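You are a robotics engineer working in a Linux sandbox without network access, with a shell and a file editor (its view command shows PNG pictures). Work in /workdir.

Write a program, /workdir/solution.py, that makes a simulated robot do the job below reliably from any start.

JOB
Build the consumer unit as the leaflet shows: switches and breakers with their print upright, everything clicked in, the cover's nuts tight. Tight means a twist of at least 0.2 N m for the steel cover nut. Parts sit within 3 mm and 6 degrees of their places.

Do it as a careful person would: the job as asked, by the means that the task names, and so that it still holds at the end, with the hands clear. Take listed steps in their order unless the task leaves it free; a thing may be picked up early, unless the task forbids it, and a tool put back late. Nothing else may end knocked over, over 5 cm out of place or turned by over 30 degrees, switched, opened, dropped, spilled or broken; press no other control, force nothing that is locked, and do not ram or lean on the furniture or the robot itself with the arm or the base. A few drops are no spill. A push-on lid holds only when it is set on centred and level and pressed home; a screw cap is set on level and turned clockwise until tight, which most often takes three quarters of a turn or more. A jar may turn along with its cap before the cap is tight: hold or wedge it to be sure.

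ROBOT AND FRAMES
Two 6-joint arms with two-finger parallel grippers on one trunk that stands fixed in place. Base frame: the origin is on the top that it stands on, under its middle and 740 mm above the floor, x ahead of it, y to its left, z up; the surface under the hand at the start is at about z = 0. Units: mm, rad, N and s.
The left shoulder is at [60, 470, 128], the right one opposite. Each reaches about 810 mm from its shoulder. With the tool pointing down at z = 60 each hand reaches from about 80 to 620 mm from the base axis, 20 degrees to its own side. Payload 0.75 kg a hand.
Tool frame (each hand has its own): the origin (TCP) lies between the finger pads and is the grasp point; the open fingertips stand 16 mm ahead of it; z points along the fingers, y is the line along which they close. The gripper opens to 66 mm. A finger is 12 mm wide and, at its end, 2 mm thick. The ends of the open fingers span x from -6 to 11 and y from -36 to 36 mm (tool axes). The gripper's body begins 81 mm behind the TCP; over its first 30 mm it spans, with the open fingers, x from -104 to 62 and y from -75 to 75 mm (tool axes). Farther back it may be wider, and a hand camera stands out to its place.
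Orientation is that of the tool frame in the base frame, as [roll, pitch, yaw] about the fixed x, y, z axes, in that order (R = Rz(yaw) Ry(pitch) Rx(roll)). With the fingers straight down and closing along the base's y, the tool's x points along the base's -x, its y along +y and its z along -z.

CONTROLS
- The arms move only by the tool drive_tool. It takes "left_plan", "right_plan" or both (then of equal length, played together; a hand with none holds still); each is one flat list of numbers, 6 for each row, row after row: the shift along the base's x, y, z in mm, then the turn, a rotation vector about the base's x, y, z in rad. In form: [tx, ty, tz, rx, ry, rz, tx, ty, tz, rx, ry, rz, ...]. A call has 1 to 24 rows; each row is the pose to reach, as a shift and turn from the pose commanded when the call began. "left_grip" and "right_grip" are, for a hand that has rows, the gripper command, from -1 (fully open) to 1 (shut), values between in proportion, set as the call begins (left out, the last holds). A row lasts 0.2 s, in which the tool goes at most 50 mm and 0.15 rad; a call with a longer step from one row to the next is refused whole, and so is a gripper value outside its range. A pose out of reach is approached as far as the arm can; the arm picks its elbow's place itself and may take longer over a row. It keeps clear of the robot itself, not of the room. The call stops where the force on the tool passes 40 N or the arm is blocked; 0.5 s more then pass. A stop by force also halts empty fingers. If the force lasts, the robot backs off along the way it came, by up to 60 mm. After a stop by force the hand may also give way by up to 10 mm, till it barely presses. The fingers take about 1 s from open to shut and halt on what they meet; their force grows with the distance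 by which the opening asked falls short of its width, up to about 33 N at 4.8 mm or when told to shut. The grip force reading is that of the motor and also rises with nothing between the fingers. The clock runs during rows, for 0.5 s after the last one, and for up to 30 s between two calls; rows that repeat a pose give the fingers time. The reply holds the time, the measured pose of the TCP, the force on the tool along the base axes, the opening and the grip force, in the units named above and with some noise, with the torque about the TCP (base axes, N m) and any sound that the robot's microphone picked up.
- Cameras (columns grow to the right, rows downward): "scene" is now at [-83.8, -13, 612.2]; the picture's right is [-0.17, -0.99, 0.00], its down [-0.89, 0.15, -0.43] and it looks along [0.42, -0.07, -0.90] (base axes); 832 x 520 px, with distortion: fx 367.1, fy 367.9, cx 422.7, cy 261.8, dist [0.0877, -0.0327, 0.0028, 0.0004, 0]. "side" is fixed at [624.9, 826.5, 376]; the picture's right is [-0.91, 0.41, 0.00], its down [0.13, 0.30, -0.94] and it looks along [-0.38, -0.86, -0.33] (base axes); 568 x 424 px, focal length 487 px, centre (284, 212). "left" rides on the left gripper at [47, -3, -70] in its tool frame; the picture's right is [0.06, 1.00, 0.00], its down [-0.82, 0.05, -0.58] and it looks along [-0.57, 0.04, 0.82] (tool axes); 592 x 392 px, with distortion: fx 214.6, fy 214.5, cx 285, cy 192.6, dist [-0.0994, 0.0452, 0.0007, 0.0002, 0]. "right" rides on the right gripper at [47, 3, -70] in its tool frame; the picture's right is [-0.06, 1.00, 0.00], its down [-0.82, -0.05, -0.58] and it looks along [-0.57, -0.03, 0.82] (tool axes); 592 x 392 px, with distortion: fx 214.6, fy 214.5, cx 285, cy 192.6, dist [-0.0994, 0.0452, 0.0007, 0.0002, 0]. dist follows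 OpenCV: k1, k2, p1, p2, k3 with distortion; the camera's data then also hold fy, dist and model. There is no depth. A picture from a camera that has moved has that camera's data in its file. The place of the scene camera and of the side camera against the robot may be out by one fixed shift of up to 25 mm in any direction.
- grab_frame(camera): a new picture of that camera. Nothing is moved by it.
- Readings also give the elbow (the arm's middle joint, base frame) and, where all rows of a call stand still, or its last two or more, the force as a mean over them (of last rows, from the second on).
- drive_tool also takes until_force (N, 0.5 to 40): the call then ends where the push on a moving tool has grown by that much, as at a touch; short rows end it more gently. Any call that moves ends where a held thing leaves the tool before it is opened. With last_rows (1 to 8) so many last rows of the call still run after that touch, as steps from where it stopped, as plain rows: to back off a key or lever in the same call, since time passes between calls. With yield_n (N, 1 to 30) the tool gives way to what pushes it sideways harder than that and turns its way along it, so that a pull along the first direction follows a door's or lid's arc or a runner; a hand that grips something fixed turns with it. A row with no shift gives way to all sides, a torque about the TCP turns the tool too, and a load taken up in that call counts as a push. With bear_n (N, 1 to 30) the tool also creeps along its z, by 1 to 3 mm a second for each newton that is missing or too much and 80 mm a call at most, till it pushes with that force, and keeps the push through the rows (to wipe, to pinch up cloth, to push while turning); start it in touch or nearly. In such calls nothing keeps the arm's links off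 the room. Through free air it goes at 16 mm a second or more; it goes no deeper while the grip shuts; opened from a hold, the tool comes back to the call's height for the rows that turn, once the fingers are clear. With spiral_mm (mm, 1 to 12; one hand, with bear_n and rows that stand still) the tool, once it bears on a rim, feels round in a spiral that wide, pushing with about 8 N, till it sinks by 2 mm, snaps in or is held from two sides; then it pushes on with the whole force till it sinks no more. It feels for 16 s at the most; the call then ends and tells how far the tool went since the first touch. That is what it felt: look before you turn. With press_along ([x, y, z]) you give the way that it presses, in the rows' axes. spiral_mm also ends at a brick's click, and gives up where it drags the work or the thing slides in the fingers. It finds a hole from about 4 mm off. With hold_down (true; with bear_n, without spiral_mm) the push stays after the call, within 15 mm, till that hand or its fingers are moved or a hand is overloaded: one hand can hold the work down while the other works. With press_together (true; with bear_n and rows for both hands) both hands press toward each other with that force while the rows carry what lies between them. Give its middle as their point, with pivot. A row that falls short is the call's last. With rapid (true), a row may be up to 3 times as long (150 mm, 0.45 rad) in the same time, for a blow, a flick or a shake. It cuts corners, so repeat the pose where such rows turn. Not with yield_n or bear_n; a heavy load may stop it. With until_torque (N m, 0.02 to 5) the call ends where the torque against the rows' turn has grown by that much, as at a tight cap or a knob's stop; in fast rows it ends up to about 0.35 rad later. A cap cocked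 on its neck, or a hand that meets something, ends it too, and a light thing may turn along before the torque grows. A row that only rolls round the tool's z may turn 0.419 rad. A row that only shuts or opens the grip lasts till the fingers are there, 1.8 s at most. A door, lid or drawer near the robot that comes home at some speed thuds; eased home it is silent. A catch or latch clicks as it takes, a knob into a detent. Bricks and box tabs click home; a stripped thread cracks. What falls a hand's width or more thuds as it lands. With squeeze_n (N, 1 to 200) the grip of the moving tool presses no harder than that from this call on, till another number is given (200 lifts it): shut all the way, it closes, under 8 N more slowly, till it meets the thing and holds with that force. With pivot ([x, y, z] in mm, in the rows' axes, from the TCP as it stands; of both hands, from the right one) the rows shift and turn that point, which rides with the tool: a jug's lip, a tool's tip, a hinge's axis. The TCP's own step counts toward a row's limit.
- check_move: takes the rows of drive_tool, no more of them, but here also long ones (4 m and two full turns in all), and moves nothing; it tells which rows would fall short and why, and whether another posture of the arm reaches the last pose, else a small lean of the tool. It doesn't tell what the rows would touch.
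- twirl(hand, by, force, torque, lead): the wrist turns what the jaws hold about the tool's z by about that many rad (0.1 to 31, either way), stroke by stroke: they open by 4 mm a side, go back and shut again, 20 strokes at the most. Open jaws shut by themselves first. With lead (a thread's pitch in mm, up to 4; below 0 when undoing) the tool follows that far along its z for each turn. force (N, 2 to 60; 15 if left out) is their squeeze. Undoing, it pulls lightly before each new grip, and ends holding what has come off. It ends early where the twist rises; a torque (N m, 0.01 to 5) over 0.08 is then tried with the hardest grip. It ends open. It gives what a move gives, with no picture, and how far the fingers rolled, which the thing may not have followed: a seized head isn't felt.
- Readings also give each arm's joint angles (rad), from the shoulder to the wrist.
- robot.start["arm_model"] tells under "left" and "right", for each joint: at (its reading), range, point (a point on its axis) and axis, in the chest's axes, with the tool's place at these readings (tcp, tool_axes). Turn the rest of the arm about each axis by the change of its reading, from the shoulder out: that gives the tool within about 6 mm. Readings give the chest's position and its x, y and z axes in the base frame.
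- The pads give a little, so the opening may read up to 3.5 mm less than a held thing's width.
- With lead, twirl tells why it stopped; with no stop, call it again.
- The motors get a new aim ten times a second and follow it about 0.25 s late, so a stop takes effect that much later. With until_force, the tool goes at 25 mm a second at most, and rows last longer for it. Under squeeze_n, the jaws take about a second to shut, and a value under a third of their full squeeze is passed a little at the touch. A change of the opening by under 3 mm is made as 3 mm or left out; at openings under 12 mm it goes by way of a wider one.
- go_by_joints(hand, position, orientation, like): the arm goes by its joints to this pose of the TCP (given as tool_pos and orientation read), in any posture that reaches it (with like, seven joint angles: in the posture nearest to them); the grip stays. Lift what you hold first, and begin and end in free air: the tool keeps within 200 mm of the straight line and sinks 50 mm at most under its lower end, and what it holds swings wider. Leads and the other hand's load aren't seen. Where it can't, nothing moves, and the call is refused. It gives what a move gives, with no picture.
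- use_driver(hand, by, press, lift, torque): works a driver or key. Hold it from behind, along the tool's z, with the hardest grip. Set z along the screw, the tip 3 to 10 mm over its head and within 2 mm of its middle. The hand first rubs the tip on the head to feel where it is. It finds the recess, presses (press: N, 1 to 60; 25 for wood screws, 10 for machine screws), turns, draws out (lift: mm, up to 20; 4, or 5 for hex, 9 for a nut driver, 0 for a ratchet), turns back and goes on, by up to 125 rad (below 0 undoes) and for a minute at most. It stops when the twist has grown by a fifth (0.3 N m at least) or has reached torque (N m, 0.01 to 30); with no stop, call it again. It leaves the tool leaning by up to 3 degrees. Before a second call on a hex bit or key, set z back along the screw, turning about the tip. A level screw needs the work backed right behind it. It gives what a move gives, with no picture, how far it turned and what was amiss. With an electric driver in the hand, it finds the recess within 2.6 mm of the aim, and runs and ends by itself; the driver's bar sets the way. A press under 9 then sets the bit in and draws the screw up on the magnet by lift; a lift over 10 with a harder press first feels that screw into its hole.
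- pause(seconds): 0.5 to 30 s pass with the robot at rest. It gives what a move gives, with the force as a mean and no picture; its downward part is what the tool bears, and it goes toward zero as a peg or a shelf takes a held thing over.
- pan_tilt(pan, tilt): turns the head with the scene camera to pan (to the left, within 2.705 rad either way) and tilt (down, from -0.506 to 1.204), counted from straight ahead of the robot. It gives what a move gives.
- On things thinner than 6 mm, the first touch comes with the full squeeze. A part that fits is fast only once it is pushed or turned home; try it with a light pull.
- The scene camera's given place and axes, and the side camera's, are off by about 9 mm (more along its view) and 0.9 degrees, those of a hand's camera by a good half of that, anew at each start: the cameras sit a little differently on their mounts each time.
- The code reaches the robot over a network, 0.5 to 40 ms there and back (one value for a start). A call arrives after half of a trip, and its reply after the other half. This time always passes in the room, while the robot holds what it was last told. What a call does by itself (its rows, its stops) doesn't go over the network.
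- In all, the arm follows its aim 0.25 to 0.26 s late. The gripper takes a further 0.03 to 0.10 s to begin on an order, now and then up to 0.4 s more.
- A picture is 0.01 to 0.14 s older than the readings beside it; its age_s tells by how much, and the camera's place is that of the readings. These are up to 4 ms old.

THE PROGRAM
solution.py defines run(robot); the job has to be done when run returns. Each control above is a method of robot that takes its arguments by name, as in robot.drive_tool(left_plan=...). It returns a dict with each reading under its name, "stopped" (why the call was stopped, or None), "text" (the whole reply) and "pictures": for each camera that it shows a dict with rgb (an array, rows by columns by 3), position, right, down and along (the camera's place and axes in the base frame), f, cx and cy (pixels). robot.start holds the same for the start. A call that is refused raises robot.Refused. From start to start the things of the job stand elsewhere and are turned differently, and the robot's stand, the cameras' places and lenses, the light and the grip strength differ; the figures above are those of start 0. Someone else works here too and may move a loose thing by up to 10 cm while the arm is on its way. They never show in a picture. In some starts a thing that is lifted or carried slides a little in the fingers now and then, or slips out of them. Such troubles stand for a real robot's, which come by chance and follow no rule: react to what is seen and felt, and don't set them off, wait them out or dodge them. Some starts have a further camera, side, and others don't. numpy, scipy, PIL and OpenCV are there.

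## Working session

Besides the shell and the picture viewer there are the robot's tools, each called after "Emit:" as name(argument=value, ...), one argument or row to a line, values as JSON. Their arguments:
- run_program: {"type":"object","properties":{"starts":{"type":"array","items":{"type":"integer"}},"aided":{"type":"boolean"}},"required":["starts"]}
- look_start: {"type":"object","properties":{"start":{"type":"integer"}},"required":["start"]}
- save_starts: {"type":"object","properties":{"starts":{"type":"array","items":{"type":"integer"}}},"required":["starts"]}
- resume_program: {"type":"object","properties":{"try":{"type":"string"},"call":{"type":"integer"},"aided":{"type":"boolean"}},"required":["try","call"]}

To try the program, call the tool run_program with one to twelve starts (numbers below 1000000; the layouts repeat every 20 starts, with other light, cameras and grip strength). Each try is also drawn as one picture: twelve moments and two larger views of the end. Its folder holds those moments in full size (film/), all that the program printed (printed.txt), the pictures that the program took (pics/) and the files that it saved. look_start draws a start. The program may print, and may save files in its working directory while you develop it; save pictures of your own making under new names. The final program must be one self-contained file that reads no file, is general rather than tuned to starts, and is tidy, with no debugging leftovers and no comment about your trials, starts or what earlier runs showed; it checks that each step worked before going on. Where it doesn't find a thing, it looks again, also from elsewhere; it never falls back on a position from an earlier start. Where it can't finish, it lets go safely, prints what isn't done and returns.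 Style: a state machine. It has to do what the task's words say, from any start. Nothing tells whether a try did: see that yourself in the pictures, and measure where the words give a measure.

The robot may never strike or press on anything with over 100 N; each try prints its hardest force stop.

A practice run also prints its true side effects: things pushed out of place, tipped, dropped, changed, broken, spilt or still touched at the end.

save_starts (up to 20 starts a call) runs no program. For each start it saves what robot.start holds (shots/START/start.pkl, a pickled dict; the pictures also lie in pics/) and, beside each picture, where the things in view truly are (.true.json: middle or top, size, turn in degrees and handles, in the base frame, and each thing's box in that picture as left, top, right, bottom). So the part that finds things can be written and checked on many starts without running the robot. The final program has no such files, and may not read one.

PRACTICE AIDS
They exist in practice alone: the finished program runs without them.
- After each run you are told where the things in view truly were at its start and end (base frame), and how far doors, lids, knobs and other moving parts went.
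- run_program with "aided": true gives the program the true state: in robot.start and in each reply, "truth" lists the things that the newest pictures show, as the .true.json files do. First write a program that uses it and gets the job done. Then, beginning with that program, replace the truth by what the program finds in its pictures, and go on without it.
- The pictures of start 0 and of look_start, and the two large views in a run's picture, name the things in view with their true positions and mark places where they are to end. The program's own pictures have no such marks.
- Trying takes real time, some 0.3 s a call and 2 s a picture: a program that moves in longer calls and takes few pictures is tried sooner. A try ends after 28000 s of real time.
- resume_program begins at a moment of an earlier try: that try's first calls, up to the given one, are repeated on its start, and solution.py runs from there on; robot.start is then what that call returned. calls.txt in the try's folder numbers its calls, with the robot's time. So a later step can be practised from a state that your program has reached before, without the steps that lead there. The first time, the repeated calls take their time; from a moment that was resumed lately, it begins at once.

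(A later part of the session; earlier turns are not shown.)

```bash
cd /workdir; cat runs/013_start6/out.txt | cut -c1-190
```

```text
== prepare  #0 t0 
   adopt #4 bench m0.77 c0.69 n740 [460.5 -76.8 135.9] 
   adopt #4 base m0.95 c0.97 n513 [401.1 -77.1  51.5] err[ -3.9 -19.1  -0.5] tilt 0/0
   adopt #4 cover m0.97 c0.98 n437 [ 404.4 -438.7   40.7] err[ -2.6 -20.7  -2.3] tilt 1/0
   adopt #4 main switch m0.88 c0.93 n124 [174.4 124.0  16.9] err[ -2.6 -18.0  -6.1] tilt 95/93
   adopt #4 green breaker m0.96 c0.90 n100 [477.3 167.9  46.1] err[ -4.7 -19.1   0.1] tilt 0/0
   adopt #4 yellow breaker m0.97 c0.89 n107 [352.5 213.8  46.0] err[ -5.5 -19.2   0.0] tilt 0/0
   adopt #4 blue breaker m0.97 c0.90 n106 [352.4 164.2  46.0] err[ -4.6 -18.8   0.0] tilt 0/0
   adopt #4 blanking module m0.94 c0.93 n67 [ 386.1 -292.5   17.5] err[ -3.9 -19.5  -0.5] tilt 90/90
   adopt #4 trip switch m0.94 c0.92 n123 [484.1 370.3  19.3] err[  1.1 -14.7  -5.7] tilt 79/78
   adopt #4 blue breaker m0.95 c0.85 n110 [354.1 315.0  46.0] err[ -4.9 -18.0   0.0] tilt 0/0
   adopt #4 green breaker m0.97 c0.88 n109 [353.6 265.0  46.0] err[ -4.4 -18.0   0.0] tilt 0/0
   adopt #4 yellow breaker m0.97 c0.87 n114 [352.4 114.6  46.0] err[ -4.6 -18.4   0.0] tilt 0/0
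   adopt #4 busbar m0.96 c0.82 n123 [ 267.4 -214.6   16.0] err[ -3.6 -18.6  -0.0] tilt 0/0
   adopt #4 earth bar m0.80 c0.94 n105 [191.9  48.4   7.5] err[ -3.1 -18.6  -6.5] tilt 98/89
   adopt #4 neutral bar m0.89 c0.84 n77 [200.7 -93.4  12.3] err[ -2.3 -19.4  -2.7] tilt 86/90
   adopt #4 grommet m0.78 c0.87 n26 [211.0 268.5  22.0] err[ -7.0 -19.5   2.0] tilt 14/0
   adopt #4 grommet m0.87 c0.88 n22 [475.3 308.0  19.5] err[ -4.7 -18.0  -0.5] tilt 0/0
   adopt #4 nut m0.98 c0.86 n24 [ 211.4 -241.4    7.4] 
   cpu 4.9
== calibrate  #4 t6 
   fingers m0.95 [-1.2 -1.2 3.5|0.5 -0.0 0.3]
   track #6 base m0.91 c0.96 n506 [-23.6 -0.1 -3.2|-1.7 0.6 0.5] err[ 2.8 -2.7 -0.5] tilt 0/0
   fingers m0.92 [-3.6 -1.5 -5.8|0.4 -0.4 -0.4]
   track #9 base m0.91 c0.95 n541 [-10.2 -7.0 5.9|-1.5 2.2 -0.2] err[ 3.3 -3.5 -0.5] tilt 0/0
== choose  #9 t23 
== inspect  #9 t23 main switch
   adopt #11 main switch m0.86 c0.86 n230 [180.4 142.6  22.7] err[ 3.4  0.6 -0.3] tilt 94/93
   track #11 earth ba m0.81 c0.87 n191 [2.3 4.3 -5.0|0.4 -0.0 -0.5] err[ 0.8 -2.1 -2.0] tilt 98/89
== plan  #11 t26 main switch
   -> pick left grip z [-0.9  0.0 -0.5] w 44.8 tilt 35 at [165.5 118.5  35.0] tight 11.9 q [ -85.0   28.0   96.0   23.0   84.0 -160.0]
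== pick  #11 t26 main switch
   track #14 main swi m0.94 c0.85 n317 [-0.8 0.1 -0.3|0.9 0.1 -0.7] err[ 2.3 -1.0 -1.6] tilt 94/93
   track #17 main swi m0.94 c0.83 n305 [-0.0 0.3 -0.1|0.1 0.0 -0.0] err[ 2.2 -1.0 -1.5] tilt 94/93
   align [-0.2 0.3 0.6|0.0 -0.0 -0.0] -> [-0.2 0.3 0.6|0.0 -0.0 -0.0] 0 nudges
   track #19 main swi m0.86 c0.80 n299 [0.1 0.1 -0.1|0.0 0.0 -0.0] err[ 2.1 -1.0 -1.4] tilt 94/93
   align [-1.3 -1.3 -3.0|-0.0 -0.1 0.0] -> [-0.8 -0.0 -0.4|-0.5 -0.7 -0.3] 3 nudges
   shut 44.5
   track #25 main swi m0.95 c0.88 n260 [0.0 -0.5 0.8|-0.3 0.4 0.2] err[ 1.6 -0.9 -1.6] tilt 93/92
== plan  #25 t48 main switch
   -> set_down left grip z [-0.9  0.0 -0.5] w 44.8 tilt 59 at [134.9 195.4  61.9] tight 6.5 q [-41.0  -5.0 158.0 -95.0  53.0 -32.0]
== set_down  #25 t48 main switch
   track #27 main swi m0.87 c0.62 n242 [-0.1 0.0 0.2|-0.1 0.2 0.1] err[ 1.9 -0.2 -2.5] tilt 0/1
   align [1.0 -0.5 -1.2|-0.1 -0.2 0.1] -> [1.0 -0.5 -1.2|-0.1 -0.2 0.1] 0 nudges
   LOST  #32 main swi m0.87 c0.53 n259 [0.0 0.0 0.0|0.0 0.0 0.0] err[ 3.1 -1.6  0.0] tilt 0/0
== inspect  #32 t67 main switch
   adopt #35 main switch m0.91 c0.93 n213 [131.8 176.8  37.0] err[ 3.8 -4.2 -0.0] tilt 0/0
== plan  #35 t75 main switch
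   -> pick left grip z [ 0.3  0.0 -1.0] w 44.8 tilt 15 at [129.8 170.5  67.1] tight 15.0 q [-81.0   7.0 114.0   7.0  72.0  24.0]
== pick  #35 t75 main switch
   track #37 main swi m0.96 c0.93 n283 [-0.7 1.1 -1.5|-0.1 -0.4 -0.0] err[ 2.3 -3.5 -0.1] tilt 0/0
   track #40 main swi m0.95 c0.92 n315 [0.1 -0.0 -0.2|0.0 -0.2 -0.1] err[ 2.1 -3.5 -0.1] tilt 0/0
   align [-0.4 0.6 1.0|0.1 0.0 -0.2] -> [-0.4 0.6 1.0|0.1 0.0 -0.2] 0 nudges
   track #42 main swi m0.89 c0.82 n319 [0.0 -0.3 0.0|0.0 -0.2 -0.0] err[ 2.2 -3.6 -0.1] tilt 0/0
   align [-0.5 -0.1 -3.7|-0.1 -0.2 0.2] -> [0.7 0.4 -1.1|-0.1 0.6 -0.1] 1 nudges
   shut 44.5
   track #46 main swi m0.86 c0.88 n256 [0.3 -0.3 0.3|-0.2 -0.6 0.1] err[ 1.0 -2.8  0.4] tilt 0/1
== plan  #46 t89 main switch
   -> seat left grip z [ 0.3  0.0 -1.0] w 44.8 tilt 15 at [408.0  25.1  95.7] tight 30.0 q [ -48.0   37.0   61.0  -11.0   71.0 -135.0]
== seat  #46 t89 main switch
   track #49 main swi m0.96 c0.86 n282 [0.4 -0.1 -0.0|0.1 -0.4 -0.1] err[ 0.3 -2.2 -1.0] tilt 0/1
   track #49 base m0.92 c0.87 n342 [-1.5 -0.1 0.1|-0.6 0.1 -0.2] err[ 2.0 -3.4 -0.5] tilt 0/0
   track #51 main swi m0.92 c0.86 n242 [0.3 0.0 -0.1|0.0 -0.3 -0.1] err[ 0.3 -3.7 -0.9] tilt 0/2
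   track #51 base m0.94 c0.87 n420 [0.0 -0.4 0.1|0.4 -0.2 0.2] err[ 1.4 -3.2 -0.5] tilt 0/0
   align [3.2 1.1 1.0|-0.4 0.2 -0.2] -> [0.7 -0.5 -0.3|-0.7 1.0 -0.4] 1 nudges
   lower [1.4 -0.2 0.7|0.1 -0.2 -0.0] read [ 7.0 -9.3  2.1]
== press  #54 t105 main switch
   bear [ -0.0  -0.0 -18.0] read [-3.1  2.3 14.2] |15| moved [ 0.1  0.2 -0.4] 
   !! #56 drive_tool  ['heard: snap']
   bear [ -0.0  -0.0 -25.0] read [-4.4  4.0 19.5] |20| moved [-0.6  1.2 -1.3] 
   bear [-0.0 -0.0 -2.0] read [-1.5  1.1  2.2] |3| moved [-0.2 -0.1  0.1] 
== release  #57 t108 main switch
== check  #59 t111 main switch
   track #60 base m0.95 c0.90 n392 [0.2 0.1 0.0|-0.1 -0.0 -0.0] err[ 1.6 -3.3 -0.5] tilt 0/0
   track #60 main swi m0.96 c0.91 n278 [0.5 -0.2 -1.4|1.4 -1.0 -0.1] err[ 0.9 -3.5 -1.2] tilt 2/0
   seated [0.6 0.0 -1.3|1.4 -1.0 -0.2] TRUE in base [-81.0   1.0  19.0] tilt 0 yaw -90.0 base [405.0, -58.0, 52.0] -90.0
== choose  #60 t111 
== inspect  #60 t111 trip switch
   adopt #63 trip switch m0.90 c0.94 n213 [488.5 382.0  24.6] err[ 5.5 -3.0 -0.4] tilt 79/78
   track #63 grommet m0.93 c0.92 n58 [2.5 0.3 -0.3|0.2 -0.5 -2.3] err[ 3.5 -2.7 -0.6] tilt 0/0
== plan  #63 t117 trip switch
   -> pick left grip z [-0.7  0.0 -0.7] w 44.8 tilt 34 at [486.1 357.8  43.0] tight 16.1 q [ -28.0   32.0   86.0   31.0   79.0 -126.0]
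== pick  #63 t117 trip switch
   track #65 trip swi m0.92 c0.91 n247 [-0.1 0.7 -0.3|0.4 -0.0 -0.4] err[ 4.6 -2.3 -0.2] tilt 79/78
   track #68 trip swi m0.90 c0.89 n312 [0.2 0.2 0.2|0.1 0.1 -0.0] err[ 4.7 -2.4 -0.1] tilt 79/78
   align [-0.1 0.4 0.1|0.2 -0.2 0.4] -> [-0.1 0.4 0.1|0.2 -0.2 0.4] 0 nudges
   track #70 trip swi m0.87 c0.86 n315 [0.2 0.0 0.2|0.1 0.0 -0.0] err[ 4.7 -2.5 -0.0] tilt 79/78
   align [-0.3 0.1 -3.6|0.3 -0.1 0.2] -> [0.1 0.5 -0.1|-0.0 -0.6 0.1] 1 nudges
   shut 44.5
   track #74 trip swi m0.92 c0.93 n290 [0.0 0.4 0.1|0.6 -0.1 -0.1] err[ 4.3 -2.2  0.3] tilt 78/77
== plan  #74 t130 trip switch
   -> set_down left grip z [-0.7 -0.0 -0.7] w 44.8 tilt 44 at [ 136.3 -168.3   65.2] tight 30.0 q [ -74.0   44.0   64.0  -43.0   46.0 -110.0]
== set_down  #74 t130 trip switch
   track #77 trip swi m0.81 c0.88 n252 [-0.1 0.0 -0.0|-0.0 0.0 0.2] err[-2.6 -1.2 -2.9] tilt 0/0
   align [1.3 2.3 -5.3|0.1 -0.7 -0.2] -> [0.5 -0.1 0.1|-0.0 -0.1 -0.7] 1 nudges
   track #83 trip swi m0.88 c0.71 n276 [-1.4 -1.1 -2.7|-0.2 -0.6 -0.2] err[-1.1 -1.9 -0.1] tilt 0/0
== plan  #83 t147 trip switch
   -> pick right grip z [-0.3  0.0 -1.0] w 44.8 tilt 15 at [ 134.1 -176.3   67.0] tight 30.0 q [ 74.0   7.0 115.0   4.0  73.0  12.0]
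== pick  #83 t147 trip switch
   track #86 trip swi m0.95 c0.93 n318 [0.7 0.3 -1.0|0.7 0.5 0.3] err[-0.3 -1.7 -0.1] tilt 0/0
   track #89 trip swi m0.94 c0.92 n352 [-0.4 0.2 -0.3|0.2 0.2 0.1] err[-0.3 -1.7 -0.1] tilt 0/0
   align [0.4 1.2 1.6|0.2 -0.1 0.3] -> [0.4 1.2 1.6|0.2 -0.1 0.3] 0 nudges
   track #91 trip swi m0.91 c0.89 n414 [-1.3 0.1 -0.2|0.0 0.8 -0.1] err[-0.3 -1.7 -0.1] tilt 0/0
   align [-0.5 -0.1 -3.4|0.1 -1.2 0.3] -> [-0.1 0.4 0.4|0.2 -0.2 0.1] 1 nudges
   shut 44.5
   track #95 trip swi m0.90 c0.88 n317 [0.0 -0.1 0.1|0.3 0.7 -0.1] err[-0.1 -1.4  0.6] tilt 1/0
== plan  #95 t166 trip switch
   -> seat right grip z [-0.2 -0.0 -1.0] w 44.8 tilt 14 at [407.6 -21.2  93.9] tight 14.2 q [ 49.0  38.0  59.0  10.0  72.0 137.0]
== seat  #95 t166 trip switch
   track #98 trip swi m0.91 c0.93 n317 [0.0 -0.2 -0.1|-0.2 -0.0 0.0] err[ 0.2 -2.4 -1.9] tilt 0/2
   track #98 base m0.92 c0.91 n239 [0.1 -1.9 -0.2|-0.4 -0.1 -0.4] err[ 1.7 -2.7 -0.3] tilt 0/0
   track #98 main swi m0.94 c0.91 n231 [0.1 0.3 -0.9|-0.3 -0.2 0.1] err[ 1.5 -2.7 -1.4] tilt 2/0
   track #100 trip swi m0.88 c0.95 n289 [-0.1 -0.0 0.1|-0.0 0.1 0.1] err[ 0.7 -2.2 -1.3] tilt 0/3
   track #100 base m0.93 c0.88 n240 [-0.3 -0.6 -0.1|0.2 -0.0 0.1] err[ 1.5 -2.5 -0.3] tilt 0/0
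   track #100 main swi m0.85 c0.85 n314 [-0.1 -0.3 0.5|-0.4 0.2 0.1] err[ 1.3 -2.7 -1.1] tilt 1/0
   align [7.1 -1.0 0.5|-0.3 -0.3 0.3] -> [-0.2 1.2 0.3|-0.6 0.5 0.1] 6 nudges
   track #107 trip swi m0.86 c0.95 n284 [0.1 -0.0 0.0|-0.0 -0.1 0.0] err[ 1.7 -2.7 -1.4] tilt 1/2
   track #107 base m0.89 c0.85 n250 [0.3 0.3 0.1|0.1 -0.1 0.0] err[ 1.5 -2.5 -0.3] tilt 0/0
   track #107 main swi m0.86 c0.81 n297 [-0.2 0.0 0.3|-0.1 0.6 0.0] err[ 1.4 -2.7 -0.9] tilt 1/0
   align [-0.4 0.9 0.2|-0.7 0.4 0.1] -> [0.5 0.5 0.5|-0.6 0.2 0.4] 4 nudges
   lower [1.4 -0.1 1.0|-0.0 -0.1 -0.0] read [9.1 9.0 2.7]
== press  #113 t190 trip switch
   bear [ -0.0  -0.0 -18.0] read [-0.6 -0.1 12.9] |13| moved [-0.8 -1.8 -2.3] 
   bear [ -0.0  -0.0 -25.0] read [ 5.2  9.2 23.1] |25| moved [-0.2  0.1 -0.1] 
   bear [ -0.0  -0.0 -30.0] read [ 2.5  3.5 25.1] |25| moved [-0.1 -0.0 -0.2] 
   bear [ -0.0  -0.0 -34.0] read [ 5.0  6.1 27.9] |29| moved [0.0 0.0 0.0] 
   bear [-0.0 -0.0 -2.0] read [ 1.0  1.8 -0.9] |2| moved [ 0.1 -0.5  0.4] 
== release  #118 t196 trip switch
== check  #120 t198 trip switch
   track #121 base m0.87 c0.86 n302 [0.1 0.1 0.5|0.1 -0.0 -0.1] err[ 1.4 -2.5 -0.3] tilt 0/0
   track #121 trip swi m0.92 c0.92 n273 [2.6 -0.1 -1.2|0.9 1.1 0.1] err[ 1.5 -3.2 -0.9] tilt 1/0
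   seated [2.6 -0.2 -1.1|0.9 1.1 0.0] TRUE in base [-42.0   0.0  19.0] tilt 0 yaw -90.0 base [405.0, -58.0, 52.0] -90.0
== choose  #121 t198 
== inspect  #121 t198 yellow breaker
   adopt #125 yellow breaker m0.94 c0.88 n220 [361.5 229.2  46.1] err[ 3.5 -3.8  0.1] tilt 0/0
   track #125 blue bre m0.93 c0.93 n168 [2.2 1.2 0.2|-0.1 0.3 -0.9] err[ 3.2 -2.7  0.1] tilt 0/0
   track #125 blue bre m0.95 c0.89 n265 [0.1 -1.0 -0.7|0.1 -0.7 -0.1] err[ 2.9 -1.2 -0.0] tilt 1/0
   track #125 green br m0.90 c0.92 n181 [0.3 0.3 -0.1|0.2 -0.6 -0.2] err[ 3.4 -1.6  0.0] tilt 1/0
   track #125 yellow b m0.92 c0.96 n77 [0.2 1.1 -0.0|-0.1 0.0 -0.1] err[ 2.8 -2.5 -0.0] tilt 0/0
== plan  #125 t207 yellow breaker
   -> pick left grip z [ 0.5  0.0 -0.9] w 44.8 tilt 29 at [360.8 241.1  75.7] tight 18.2 q [-23.0   5.0 121.0 -37.0  49.0 -90.0]
== pick  #125 t207 yellow breaker
   track #127 yellow b m0.96 c0.92 n292 [0.8 0.3 0.3|0.5 -0.0 0.0] err[ 2.5 -2.0  0.1] tilt 1/0
   track #130 yellow b m0.93 c0.91 n222 [-0.2 0.5 0.4|0.2 0.1 0.1] err[ 2.5 -2.0  0.1] tilt 1/0
   align [-0.9 -1.2 0.9|-0.2 0.3 -0.3] -> [-0.9 -1.2 0.9|-0.2 0.3 -0.3] 0 nudges
   track #132 yellow b m0.92 c0.88 n194 [0.2 0.0 0.1|0.1 -0.2 -0.1] err[ 2.4 -1.9  0.1] tilt 1/0
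   align [1.0 -0.3 -3.1|-0.1 -0.0 0.1] -> [-0.5 0.2 -0.2|-0.5 -0.1 -0.2] 1 nudges
   shut 44.3
   track #136 yellow b m0.93 c0.85 n146 [1.1 0.2 -0.7|0.4 -1.3 -0.7] err[ 2.0 -1.8 -0.4] tilt 1/1
== plan  #136 t223 yellow breaker
   -> seat left grip z [ 0.5  0.0 -0.9] w 44.8 tilt 29 at [407.1 -33.6  96.5] tight 6.1 q [ -49.0   40.0   59.0  -22.0   60.0 -132.0]
== seat  #136 t223 yellow breaker
   track #138 yellow b m0.90 c0.80 n119 [0.2 -0.1 0.2|-0.1 -0.4 0.5] err[-0.6 -2.4 -1.3] tilt 0/1
   track #138 base m0.92 c0.89 n313 [-0.4 -1.3 0.5|-0.1 -0.0 0.2] err[ 1.0 -2.4 -0.3] tilt 0/0
   track #138 trip swi m0.94 c0.94 n109 [-0.3 0.0 0.1|0.1 0.2 0.0] err[ 1.1 -2.9 -0.8] tilt 2/0
   track #140 yellow b m0.83 c0.79 n110 [0.1 0.3 -1.6|0.3 0.4 -0.3] err[ 0.1 -2.5 -3.1] tilt 1/1
   track #140 base m0.93 c0.86 n321 [-0.4 0.1 -0.1|-0.0 0.1 0.1] err[ 1.1 -2.3 -0.3] tilt 0/0
   track #140 trip swi m0.74 c0.87 n181 [-0.3 0.0 0.5|-0.1 0.4 -0.2] err[ 1.1 -2.8 -0.5] tilt 2/0
   align [4.1 -0.2 -1.4|0.1 0.4 -0.3] -> [-0.4 -1.9 -0.5|-0.3 -0.3 -0.1] 6 nudges
   track #147 yellow b m0.82 c0.81 n104 [0.2 -0.0 1.6|-0.1 -0.8 -0.4] err[ 0.8 -2.5 -1.7] tilt 1/1
   track #147 base m0.94 c0.86 n335 [-0.0 -0.2 0.0|-0.1 -0.0 0.1] err[ 1.1 -2.3 -0.3] tilt 0/0
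   track #147 trip swi m0.76 c0.85 n122 [-2.2 0.1 0.6|0.0 -0.3 -0.2] err[ 1.1 -5.7 -0.2] tilt 2/0
   align [1.0 -1.7 0.5|-0.4 -0.7 -0.5] -> [1.1 -1.5 0.8|0.5 0.1 -0.1] 6 nudges
   track #154 yellow b m0.81 c0.80 n105 [-0.3 -0.0 0.8|-0.1 0.2 -0.1] err[ 0.5 -3.4 -1.2] tilt 1/1
   track #154 base m0.93 c0.88 n338 [0.8 0.0 -0.3|-0.0 0.1 0.1] err[ 1.1 -2.7 -0.3] tilt 0/0
   track #154 trip swi m0.75 c0.85 n171 [-1.1 0.1 0.4|0.1 -0.1 -0.1] err[ 1.2 -5.4  0.1] tilt 2/0
   align [0.7 -1.5 1.6|0.4 0.4 -0.3] -> [0.9 -1.1 -0.5|1.3 1.2 0.2] 6 nudges
   lower [1.0 -0.3 0.8|-0.1 -0.0 -0.1] read [-3.7  4.2  3.2]
== press  #162 t252 yellow breaker
   !! #163 drive_tool  ['heard: snap']
   bear [ -0.0  -0.0 -18.0] read [ 0.1 -3.5 14.5] |15| moved [ 0.1  0.3 -1.7] 
   bear [-0.0 -0.0 -2.0] read [ 4.2 -6.2  6.0] |10| moved [-0.2 -0.1  0.1] 
== release  #164 t254 yellow breaker
== check  #166 t258 yellow breaker
   track #167 base m0.94 c0.87 n318 [0.6 0.5 -0.4|-0.0 0.1 -0.0] err[ 1.4 -3.1 -0.3] tilt 0/0
   track #167 yellow b m0.96 c0.91 n133 [0.5 -0.3 -1.1|0.8 -0.4 0.9] err[ 0.3 -3.4 -0.8] tilt 1/0
   seated [1.0 0.0 -1.0|0.7 -0.4 0.9] TRUE in base [-18.0   1.0  19.0] tilt 0 yaw -90.0 base [405.0, -58.0, 52.0] -90.0
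== choose  #167 t258 
== finish  #167 t258 yellow breaker
END cpu 20
```

```bash
cd /workdir; for s in 0 3; do echo "#### $s"; awk '/== choose/{p=1} p' runs/013_start$s/out.txt | cut -c1-170; done
```

```text
#### 0
== choose  #9 t22 
== inspect  #9 t22 grommet
   adopt #12 grommet m0.89 c0.93 n49 [427.4 296.2  19.4] err[-8.6  7.2 -0.6] tilt 0/0
   track #12 main swi m0.88 c0.91 n307 [1.9 -6.8 -2.6|0.7 -1.2 -0.5] err[-8.9  8.3 -0.0] tilt 0/0
   track #12 main swi m0.88 c0.99 n131 [-0.1 0.2 -0.4|-0.2 -0.1 0.1] err[ 88.5 -51.7 -19.3] tilt 90/0
   track #12 green br m0.88 c0.96 n68 [0.2 0.5 -0.1|0.2 0.1 0.2] err[-7.5  7.6  0.1] tilt 0/0
== plan  #12 t28 grommet
   -> pick left grip z [ 0.0  0.0 -1.0] w 28 tilt 0 at [428.4 294.4  36.0] tight 5.9 q [-26.0  19.0 103.0   0.0  59.0  64.0]
== pick  #12 t28 grommet
   track #14 grommet m0.92 c0.94 n59 [-0.3 -1.2 -1.0|0.4 -0.1 -1.0] err[-8.2  7.8 -0.6] tilt 0/0
   track #17 grommet m0.88 c0.93 n84 [-0.3 -0.8 -0.3|0.6 -0.5 0.5] err[-9.1  7.7 -0.6] tilt 1/0
   align [2.8 1.4 0.2|0.4 -0.5 0.3] -> [0.9 -0.2 -0.1|0.2 0.1 0.2] 1 nudges
   track #20 grommet m0.87 c0.93 n90 [-0.2 0.1 0.1|0.0 -0.2 -0.1] err[-9.3  7.9 -0.6] tilt 1/0
   align [-0.5 0.9 -3.4|0.5 -0.1 -0.1] -> [0.4 0.4 0.0|0.1 -0.1 -0.1] 1 nudges
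   shut 26.4
   track #24 grommet m0.86 c0.90 n70 [-0.0 0.2 0.0|1.2 1.0 -0.7] err[-8.9  7.2 -0.1] tilt 2/0
== plan  #24 t43 grommet
   -> seat left grip z [ 0.0 -0.0 -1.0] w 28 tilt 2 at [306.5  76.0  40.5] tight 5.3 q [-58.0  27.0  88.0  -1.0  63.0  73.0]
== seat  #24 t43 grommet
   track #26 grommet m0.81 c0.80 n64 [0.0 -0.2 -0.2|-1.1 -0.3 0.1] err[-7.0  5.7 -1.2] tilt 1/2
   track #26 base m0.95 c0.96 n439 [-1.4 -0.2 -0.4|-0.2 0.3 0.3] err[-3.4  5.9 -0.4] tilt 0/0
   track #28 grommet m0.86 c0.93 n68 [0.0 0.2 0.1|0.3 -0.1 -0.0] err[-5.8  5.9 -2.2] tilt 0/1
   track #28 base m0.90 c0.95 n383 [-0.6 -0.5 -0.3|0.1 0.2 -0.1] err[-3.6  6.2 -0.4] tilt 0/0
   align [0.3 0.6 2.9|0.2 -0.3 -0.0] -> [-0.6 -0.1 0.9|0.0 0.1 -1.4] 3 nudges
   track #32 grommet m0.88 c0.92 n69 [0.1 0.1 -0.1|0.7 -0.1 -0.1] err[-5.6  4.7 -2.1] tilt 1/1
   track #32 base m0.92 c0.94 n393 [-0.0 0.1 0.2|-0.0 0.0 -0.0] err[-3.5  6.1 -0.4] tilt 0/0
   align [-0.6 -0.1 0.6|0.7 -0.0 -1.5] -> [-0.6 -0.1 0.6|0.7 -0.0 -1.5] 0 nudges
   lower [0.9 -1.3 3.3|0.0 -0.4 -0.1] read [ 2.4 -2.1  7.8]
== press  #34 t55 grommet
   bear [ -0.0  -0.0 -18.0] read [ 0.1 -1.2 12.9] |13| moved [-0.4  1.4 -3.3] 
   !! #36 drive_tool  ['heard: snap']
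   bear [ -0.0  -0.0 -25.0] read [ 1.2 -1.8 18.7] |19| moved [ 0.0 -0.4 -1.2] 
   bear [-0.0 -0.0 -2.0] read [0.9 0.3 1.4] |2| moved [0.1 0.2 0.5] 
== release  #37 t59 grommet
== check  #39 t62 grommet
   track #40 base m0.93 c0.93 n423 [0.2 -0.1 0.1|-0.1 0.0 0.1] err[-3.5  5.9 -0.4] tilt 0/0
   track #40 grommet m0.91 c0.94 n47 [0.0 0.8 -1.4|3.0 -0.3 -0.4] err[-5.2  5.0 -2.3] tilt 3/0
   seated [-0.3 0.4 -1.3|2.3 1.9 -0.4] TRUE in base [-107.9  -52.1    5.5] tilt 0 yaw 74.0 base [367.0, -35.0, 52.0] -89.0
== choose  #40 t62 
== inspect  #40 t62 nut
   adopt #43 nut m0.96 c0.97 n49 [ 308.4 -225.2   14.3] 
   track #43 base m0.90 c0.97 n449 [-0.6 1.4 1.8|0.2 -0.2 -0.2] err[-4.4  5.5 -0.2] tilt 0/0
   track #43 cover m0.95 c1.00 n278 [0.3 0.3 2.5|0.3 -0.2 -0.2] err[-0.4  4.5  0.3] tilt 0/0
   track #43 blanking m0.94 c0.96 n61 [0.1 -0.5 -0.2|-0.2 -0.4 0.2] err[-2.2  5.4 -0.6] tilt 90/90
== choose  #43 t70 
== inspect  #43 t70 nut
   adopt #45 nut m0.75 c0.73 n37 [244.9  94.0  14.5] 
   track #45 base m0.94 c0.99 n482 [-0.9 0.9 0.8|0.3 0.1 0.1] err[-5.5  5.3 -0.3] tilt 0/0
   track #45 yellow b m0.92 c0.94 n141 [-0.2 0.2 0.2|-0.2 -0.1 0.2] err[-8.4  5.0  0.1] tilt 1/0
   LOST  #45 earth ba m0.80 c0.59 n146 [0.0 0.0 0.0|0.0 0.0 0.0] err[-4.9  3.3 -2.4] tilt 86/90
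   track #45 neutral  m0.90 c0.87 n29 [-1.7 12.3 3.4|-8.4 0.6 -2.7] err[-9.4  2.5  1.5] tilt 97/90
== choose  #45 t74 
== inspect  #45 t74 nut
   adopt #48 nut m0.71 c0.74 n36 [ 653.7 -416.8   22.0] 
== choose  #48 t80 
== search  #48 t80 nut
== choose  #52 t86 
== search  #52 t86 nut
== choose  #86 t134 
== search  #86 t134 nut
== choose  #90 t138 
== search  #90 t138 nut
== choose  #123 t184 
== search  #123 t184 nut
== choose  #127 t189 
== search  #127 t189 nut
== choose  #160 t236 
== search  #160 t236 nut
== choose  #164 t240 
== search  #164 t240 nut
== choose  #197 t286 
== search  #197 t286 nut
== finish  #201 t291 nut
END cpu 14
#### 3
== choose  #9 t21 
== inspect  #9 t21 busbar
   adopt #11 busbar m0.88 c0.87 n160 [ 215.7 -225.7   13.4] err[ 0.7  2.3 -2.6] tilt 4/0
   track #11 blanking m0.88 c0.89 n71 [2.0 2.7 3.4|-0.5 1.5 1.1] err[ 3.6  1.2 -3.6] tilt 91/90
== plan  #11 t24 busbar
   -> pick right grip z [ 0.0  0.0 -1.0] w 12 tilt 4 at [ 218.1 -225.8   28.0] tight 2.2 q [ 55.0   0.0 132.0   4.0  46.0  14.0]
== pick  #11 t24 busbar
   track #13 busbar m0.98 c0.91 n208 [-0.6 -0.7 1.2|-1.5 0.7 0.1] err[ 1.1  1.0 -2.3] tilt 2/0
   track #16 busbar m0.95 c0.92 n311 [-0.9 0.6 0.5|-1.9 0.2 0.2] err[ 0.1  1.3 -1.8] tilt 0/0
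   align [-0.4 -2.4 1.0|-2.1 -0.3 0.4] -> [-0.4 -0.4 -0.2|-0.8 -0.0 -0.4] 1 nudges
   track #19 busbar m0.95 c0.91 n305 [-0.3 0.5 -0.1|1.4 -0.1 -0.0] err[-0.2  1.0 -1.7] tilt 2/0
   align [0.3 -0.6 -3.3|1.4 0.3 -0.3] -> [0.7 -0.2 -0.2|0.7 0.9 0.1] 1 nudges
   shut 11.0
   track #23 busbar m0.87 c0.88 n260 [-0.0 0.0 0.2|-0.7 0.1 -0.0] err[ 0.0  1.3 -2.1] tilt 2/2
== plan  #23 t39 busbar
   -> seat right grip z [-0.0  0.0 -1.0] w 12 tilt 1 at [379.2 -75.6  35.5] tight 5.2 q [ 51.0  36.0  73.0   0.0  72.0 -38.0]
== seat  #23 t39 busbar
   track #25 busbar m0.92 c0.81 n265 [0.1 -0.0 -0.4|0.1 -0.8 0.1] err[-0.4  1.2 -2.4] tilt 1/1
   track #25 base m0.91 c0.94 n449 [-0.2 -0.9 -1.1|-0.4 -0.2 -0.2] err[ 2.2  0.6 -0.5] tilt 0/0
   track #27 busbar m0.87 c0.84 n246 [0.0 0.0 -0.0|0.2 0.4 -0.1] err[ 0.3  1.3 -0.7] tilt 0/1
   track #27 base m0.92 c0.90 n466 [-0.2 -1.6 -0.2|0.4 0.2 0.1] err[ 1.0 -0.2 -0.5] tilt 0/0
   align [-1.7 -2.1 3.1|0.7 0.5 -0.1] -> [-0.2 -0.1 -0.2|1.2 -0.1 -0.0] 1 nudges
   track #29 busbar m0.84 c0.83 n236 [-0.1 0.1 0.2|0.4 0.2 -0.0] err[ 1.0 -0.2 -0.3] tilt 2/1
   track #29 base m0.92 c0.78 n472 [0.3 0.1 -0.2|0.0 0.0 -0.0] err[ 1.0 -0.5 -0.5] tilt 0/0
   align [0.0 0.0 0.2|1.6 0.1 -0.0] -> [0.1 -0.6 0.3|1.3 0.1 0.1] 6 nudges
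   lower [0.3 0.2 1.3|-0.2 -0.2 0.1] read [-0.2  0.9  2.6]
== press  #37 t56 busbar
   bear [ -0.0  -0.0 -18.0] read [ 4.7  6.1 16.5] |18| moved [ 0.1  0.2 -1.0] 
   bear [ -0.0  -0.0 -25.0] read [ 0.7  0.8 23.2] |23| moved [-0.1  0.0 -0.1] 
   bear [ -0.0  -0.0 -30.0] read [ 5.7  9.3 29.4] |31| moved [ 0.0  0.0 -0.1] 
   bear [ -0.0  -0.0 -34.0] read [ 6.4  9.1 35.4] |37| moved [-0.0  0.0 -0.0] 
   bear [-0.0 -0.0 -2.0] read [1.1 1.5 2.1] |3| moved [ 0.0 -0.2  0.3] 
== release  #42 t62 busbar
== check  #44 t65 busbar
   track #45 base m0.90 c0.90 n457 [-0.1 0.3 0.3|-0.2 -0.0 0.1] err[ 1.4 -0.3 -0.5] tilt 0/0
   track #45 busbar m0.82 c0.92 n175 [-0.2 1.0 -1.9|-0.4 -1.2 -0.1] err[ 1.2  0.3 -1.5] tilt 1/0
   seated [0.1 -0.6 -1.8|0.4 1.2 0.0] TRUE in base [ 15.7 -41.7   4.0] tilt 0 yaw 89.0 base [419.0, -64.0, 52.0] -91.0
== choose  #45 t65 
== inspect  #45 t65 earth bar
   adopt #48 earth bar m0.93 c0.91 n108 [231.3  75.7  14.1] err[ 1.3  2.7 -0.9] tilt 87/90
   track #48 neutral  m0.74 c0.81 n198 [0.2 -4.0 -1.0|3.2 1.1 9.1] err[ 0.8 -0.6 -1.7] tilt 84/85
   track #48 nut m0.76 c0.78 n43 [-0.6 0.7 0.2|0.4 0.1 3.1] 
== plan  #48 t69 earth bar
   -> pick left grip z [-0.3 -1.0  0.0] w 25 tilt 18 at [198.4  82.5  27.0] tight 9.9 q [-78.0  18.0 109.0  22.0  50.0 104.0]
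== pick  #48 t69 earth bar
   track #52 earth ba m0.81 c0.94 n147 [2.0 -0.4 1.6|-0.2 0.4 2.1] err[ 2.6  0.8 -1.5] tilt 87/90
   track #55 earth ba m0.80 c0.90 n208 [0.0 3.5 0.7|1.2 -0.0 -0.4] err[ 3.6  0.3 -0.3] tilt 88/90
   align [-0.3 -0.1 3.2|1.0 -0.5 -0.1] -> [-0.3 -0.1 3.2|1.0 -0.5 -0.1] 0 nudges
   track #57 earth ba m0.76 c0.90 n207 [0.0 0.5 0.0|0.3 -0.1 -0.1] err[ 3.8  0.2 -0.1] tilt 88/90
   align [0.5 -0.1 -3.9|0.6 0.0 0.1] -> [-0.3 -0.1 -0.1|0.2 0.2 -0.1] 4 nudges
   shut 23.8
   track #64 earth ba m0.78 c0.87 n176 [0.6 -0.6 0.6|0.5 -0.3 0.2] err[ 4.8 -0.0 -0.2] tilt 88/90
== plan  #64 t96 earth bar
   -> hand_over left grip z [-0.3 -1.0  0.0] w 25 tilt 44 at [263.0  -0.1 222.5] tight 10.8 q [-53.0  14.0  83.0 -42.0  65.0 -29.0]
== hand_over  #64 t96 earth bar
   track #67 earth ba m0.81 c0.97 n173 [-0.1 1.9 -0.0|4.0 0.3 -4.1] err[ 2.3  0.6 -0.2] tilt 52/50
   LOST  #70 earth ba m0.71 c0.71 n188 [0.0 0.0 0.0|0.0 0.0 0.0] err[ 2.2  1.1 -0.4] tilt 52/49
Setback: the right hand does not see the earth bar
   !! #72 drive_tool  ['heard: thud']
== choose  #74 t117 
== inspect  #74 t117 neutral bar
   adopt #78 neutral bar m0.83 c0.89 n121 [208.4 -33.5   9.5] err[ 4.4 -2.5 -3.5] tilt 82/84
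   track #78 base m0.87 c0.95 n388 [2.2 1.2 -1.5|-0.1 -0.0 -0.3] err[ 2.3 -2.4 -0.6] tilt 0/0
   track #78 blanking m0.88 c0.92 n67 [0.3 -0.1 -0.7|0.2 -0.3 -0.2] err[ 1.9 -1.1 -2.8] tilt 91/90
== plan  #78 t126 neutral bar
   -> pick left grip z [-0.0  1.0  0.0] w 25 tilt 10 at [182.2 -44.0  24.3] tight 5.0 q [ -79.0   37.0   75.0    8.0   62.0 -114.0]
== pick  #78 t126 neutral bar
   track #80 neutral  m0.82 c0.84 n121 [-0.1 2.1 0.6|0.0 0.8 0.4] err[ 1.9 -1.0 -1.3] tilt 82/84
   track #83 neutral  m0.86 c0.86 n172 [-0.8 1.9 -0.6|0.8 0.2 0.0] err[ 1.8 -1.2 -0.4] tilt 83/84
   align [1.2 0.8 1.6|0.9 0.1 0.3] -> [1.2 0.8 1.6|0.9 0.1 0.3] 0 nudges
   track #85 neutral  m0.80 c0.87 n161 [-0.3 0.5 -0.1|0.5 0.0 0.1] err[ 1.8 -1.3 -0.3] tilt 83/84
   align [1.4 0.9 -3.7|0.6 0.0 0.1] -> [-0.2 -0.3 0.1|0.9 -0.5 -0.1] 1 nudges
   shut 23.9
   track #89 neutral  m0.82 c0.82 n137 [-0.2 -0.1 0.4|2.4 -0.0 0.6] err[ 2.1 -1.2 -1.1] tilt 84/85
== plan  #89 t141 neutral bar
   -> hand_over left grip z [-0.0 -1.0  0.0] w 25 tilt 57 at [211.7  26.0 203.1] tight 15.3 q [-53.0   4.0 108.0 -65.0  52.0  44.0]
== hand_over  #89 t141 neutral bar
   track #91 neutral  m0.83 c0.81 n141 [-0.3 0.7 0.1|0.2 0.1 -0.5] err[ 1.4  0.6 -0.9] tilt 52/52
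   LOST  #93 neutral  m0.69 c0.64 n175 [0.0 0.0 0.0|0.0 0.0 0.0] err[ 1.4  1.1 -1.0] tilt 52/52
Setback: the right hand does not see the neutral bar
   !! #95 drive_tool  ['heard: thud']
== choose  #97 t159 
== finish  #97 t159 neutral bar
END cpu 14
```

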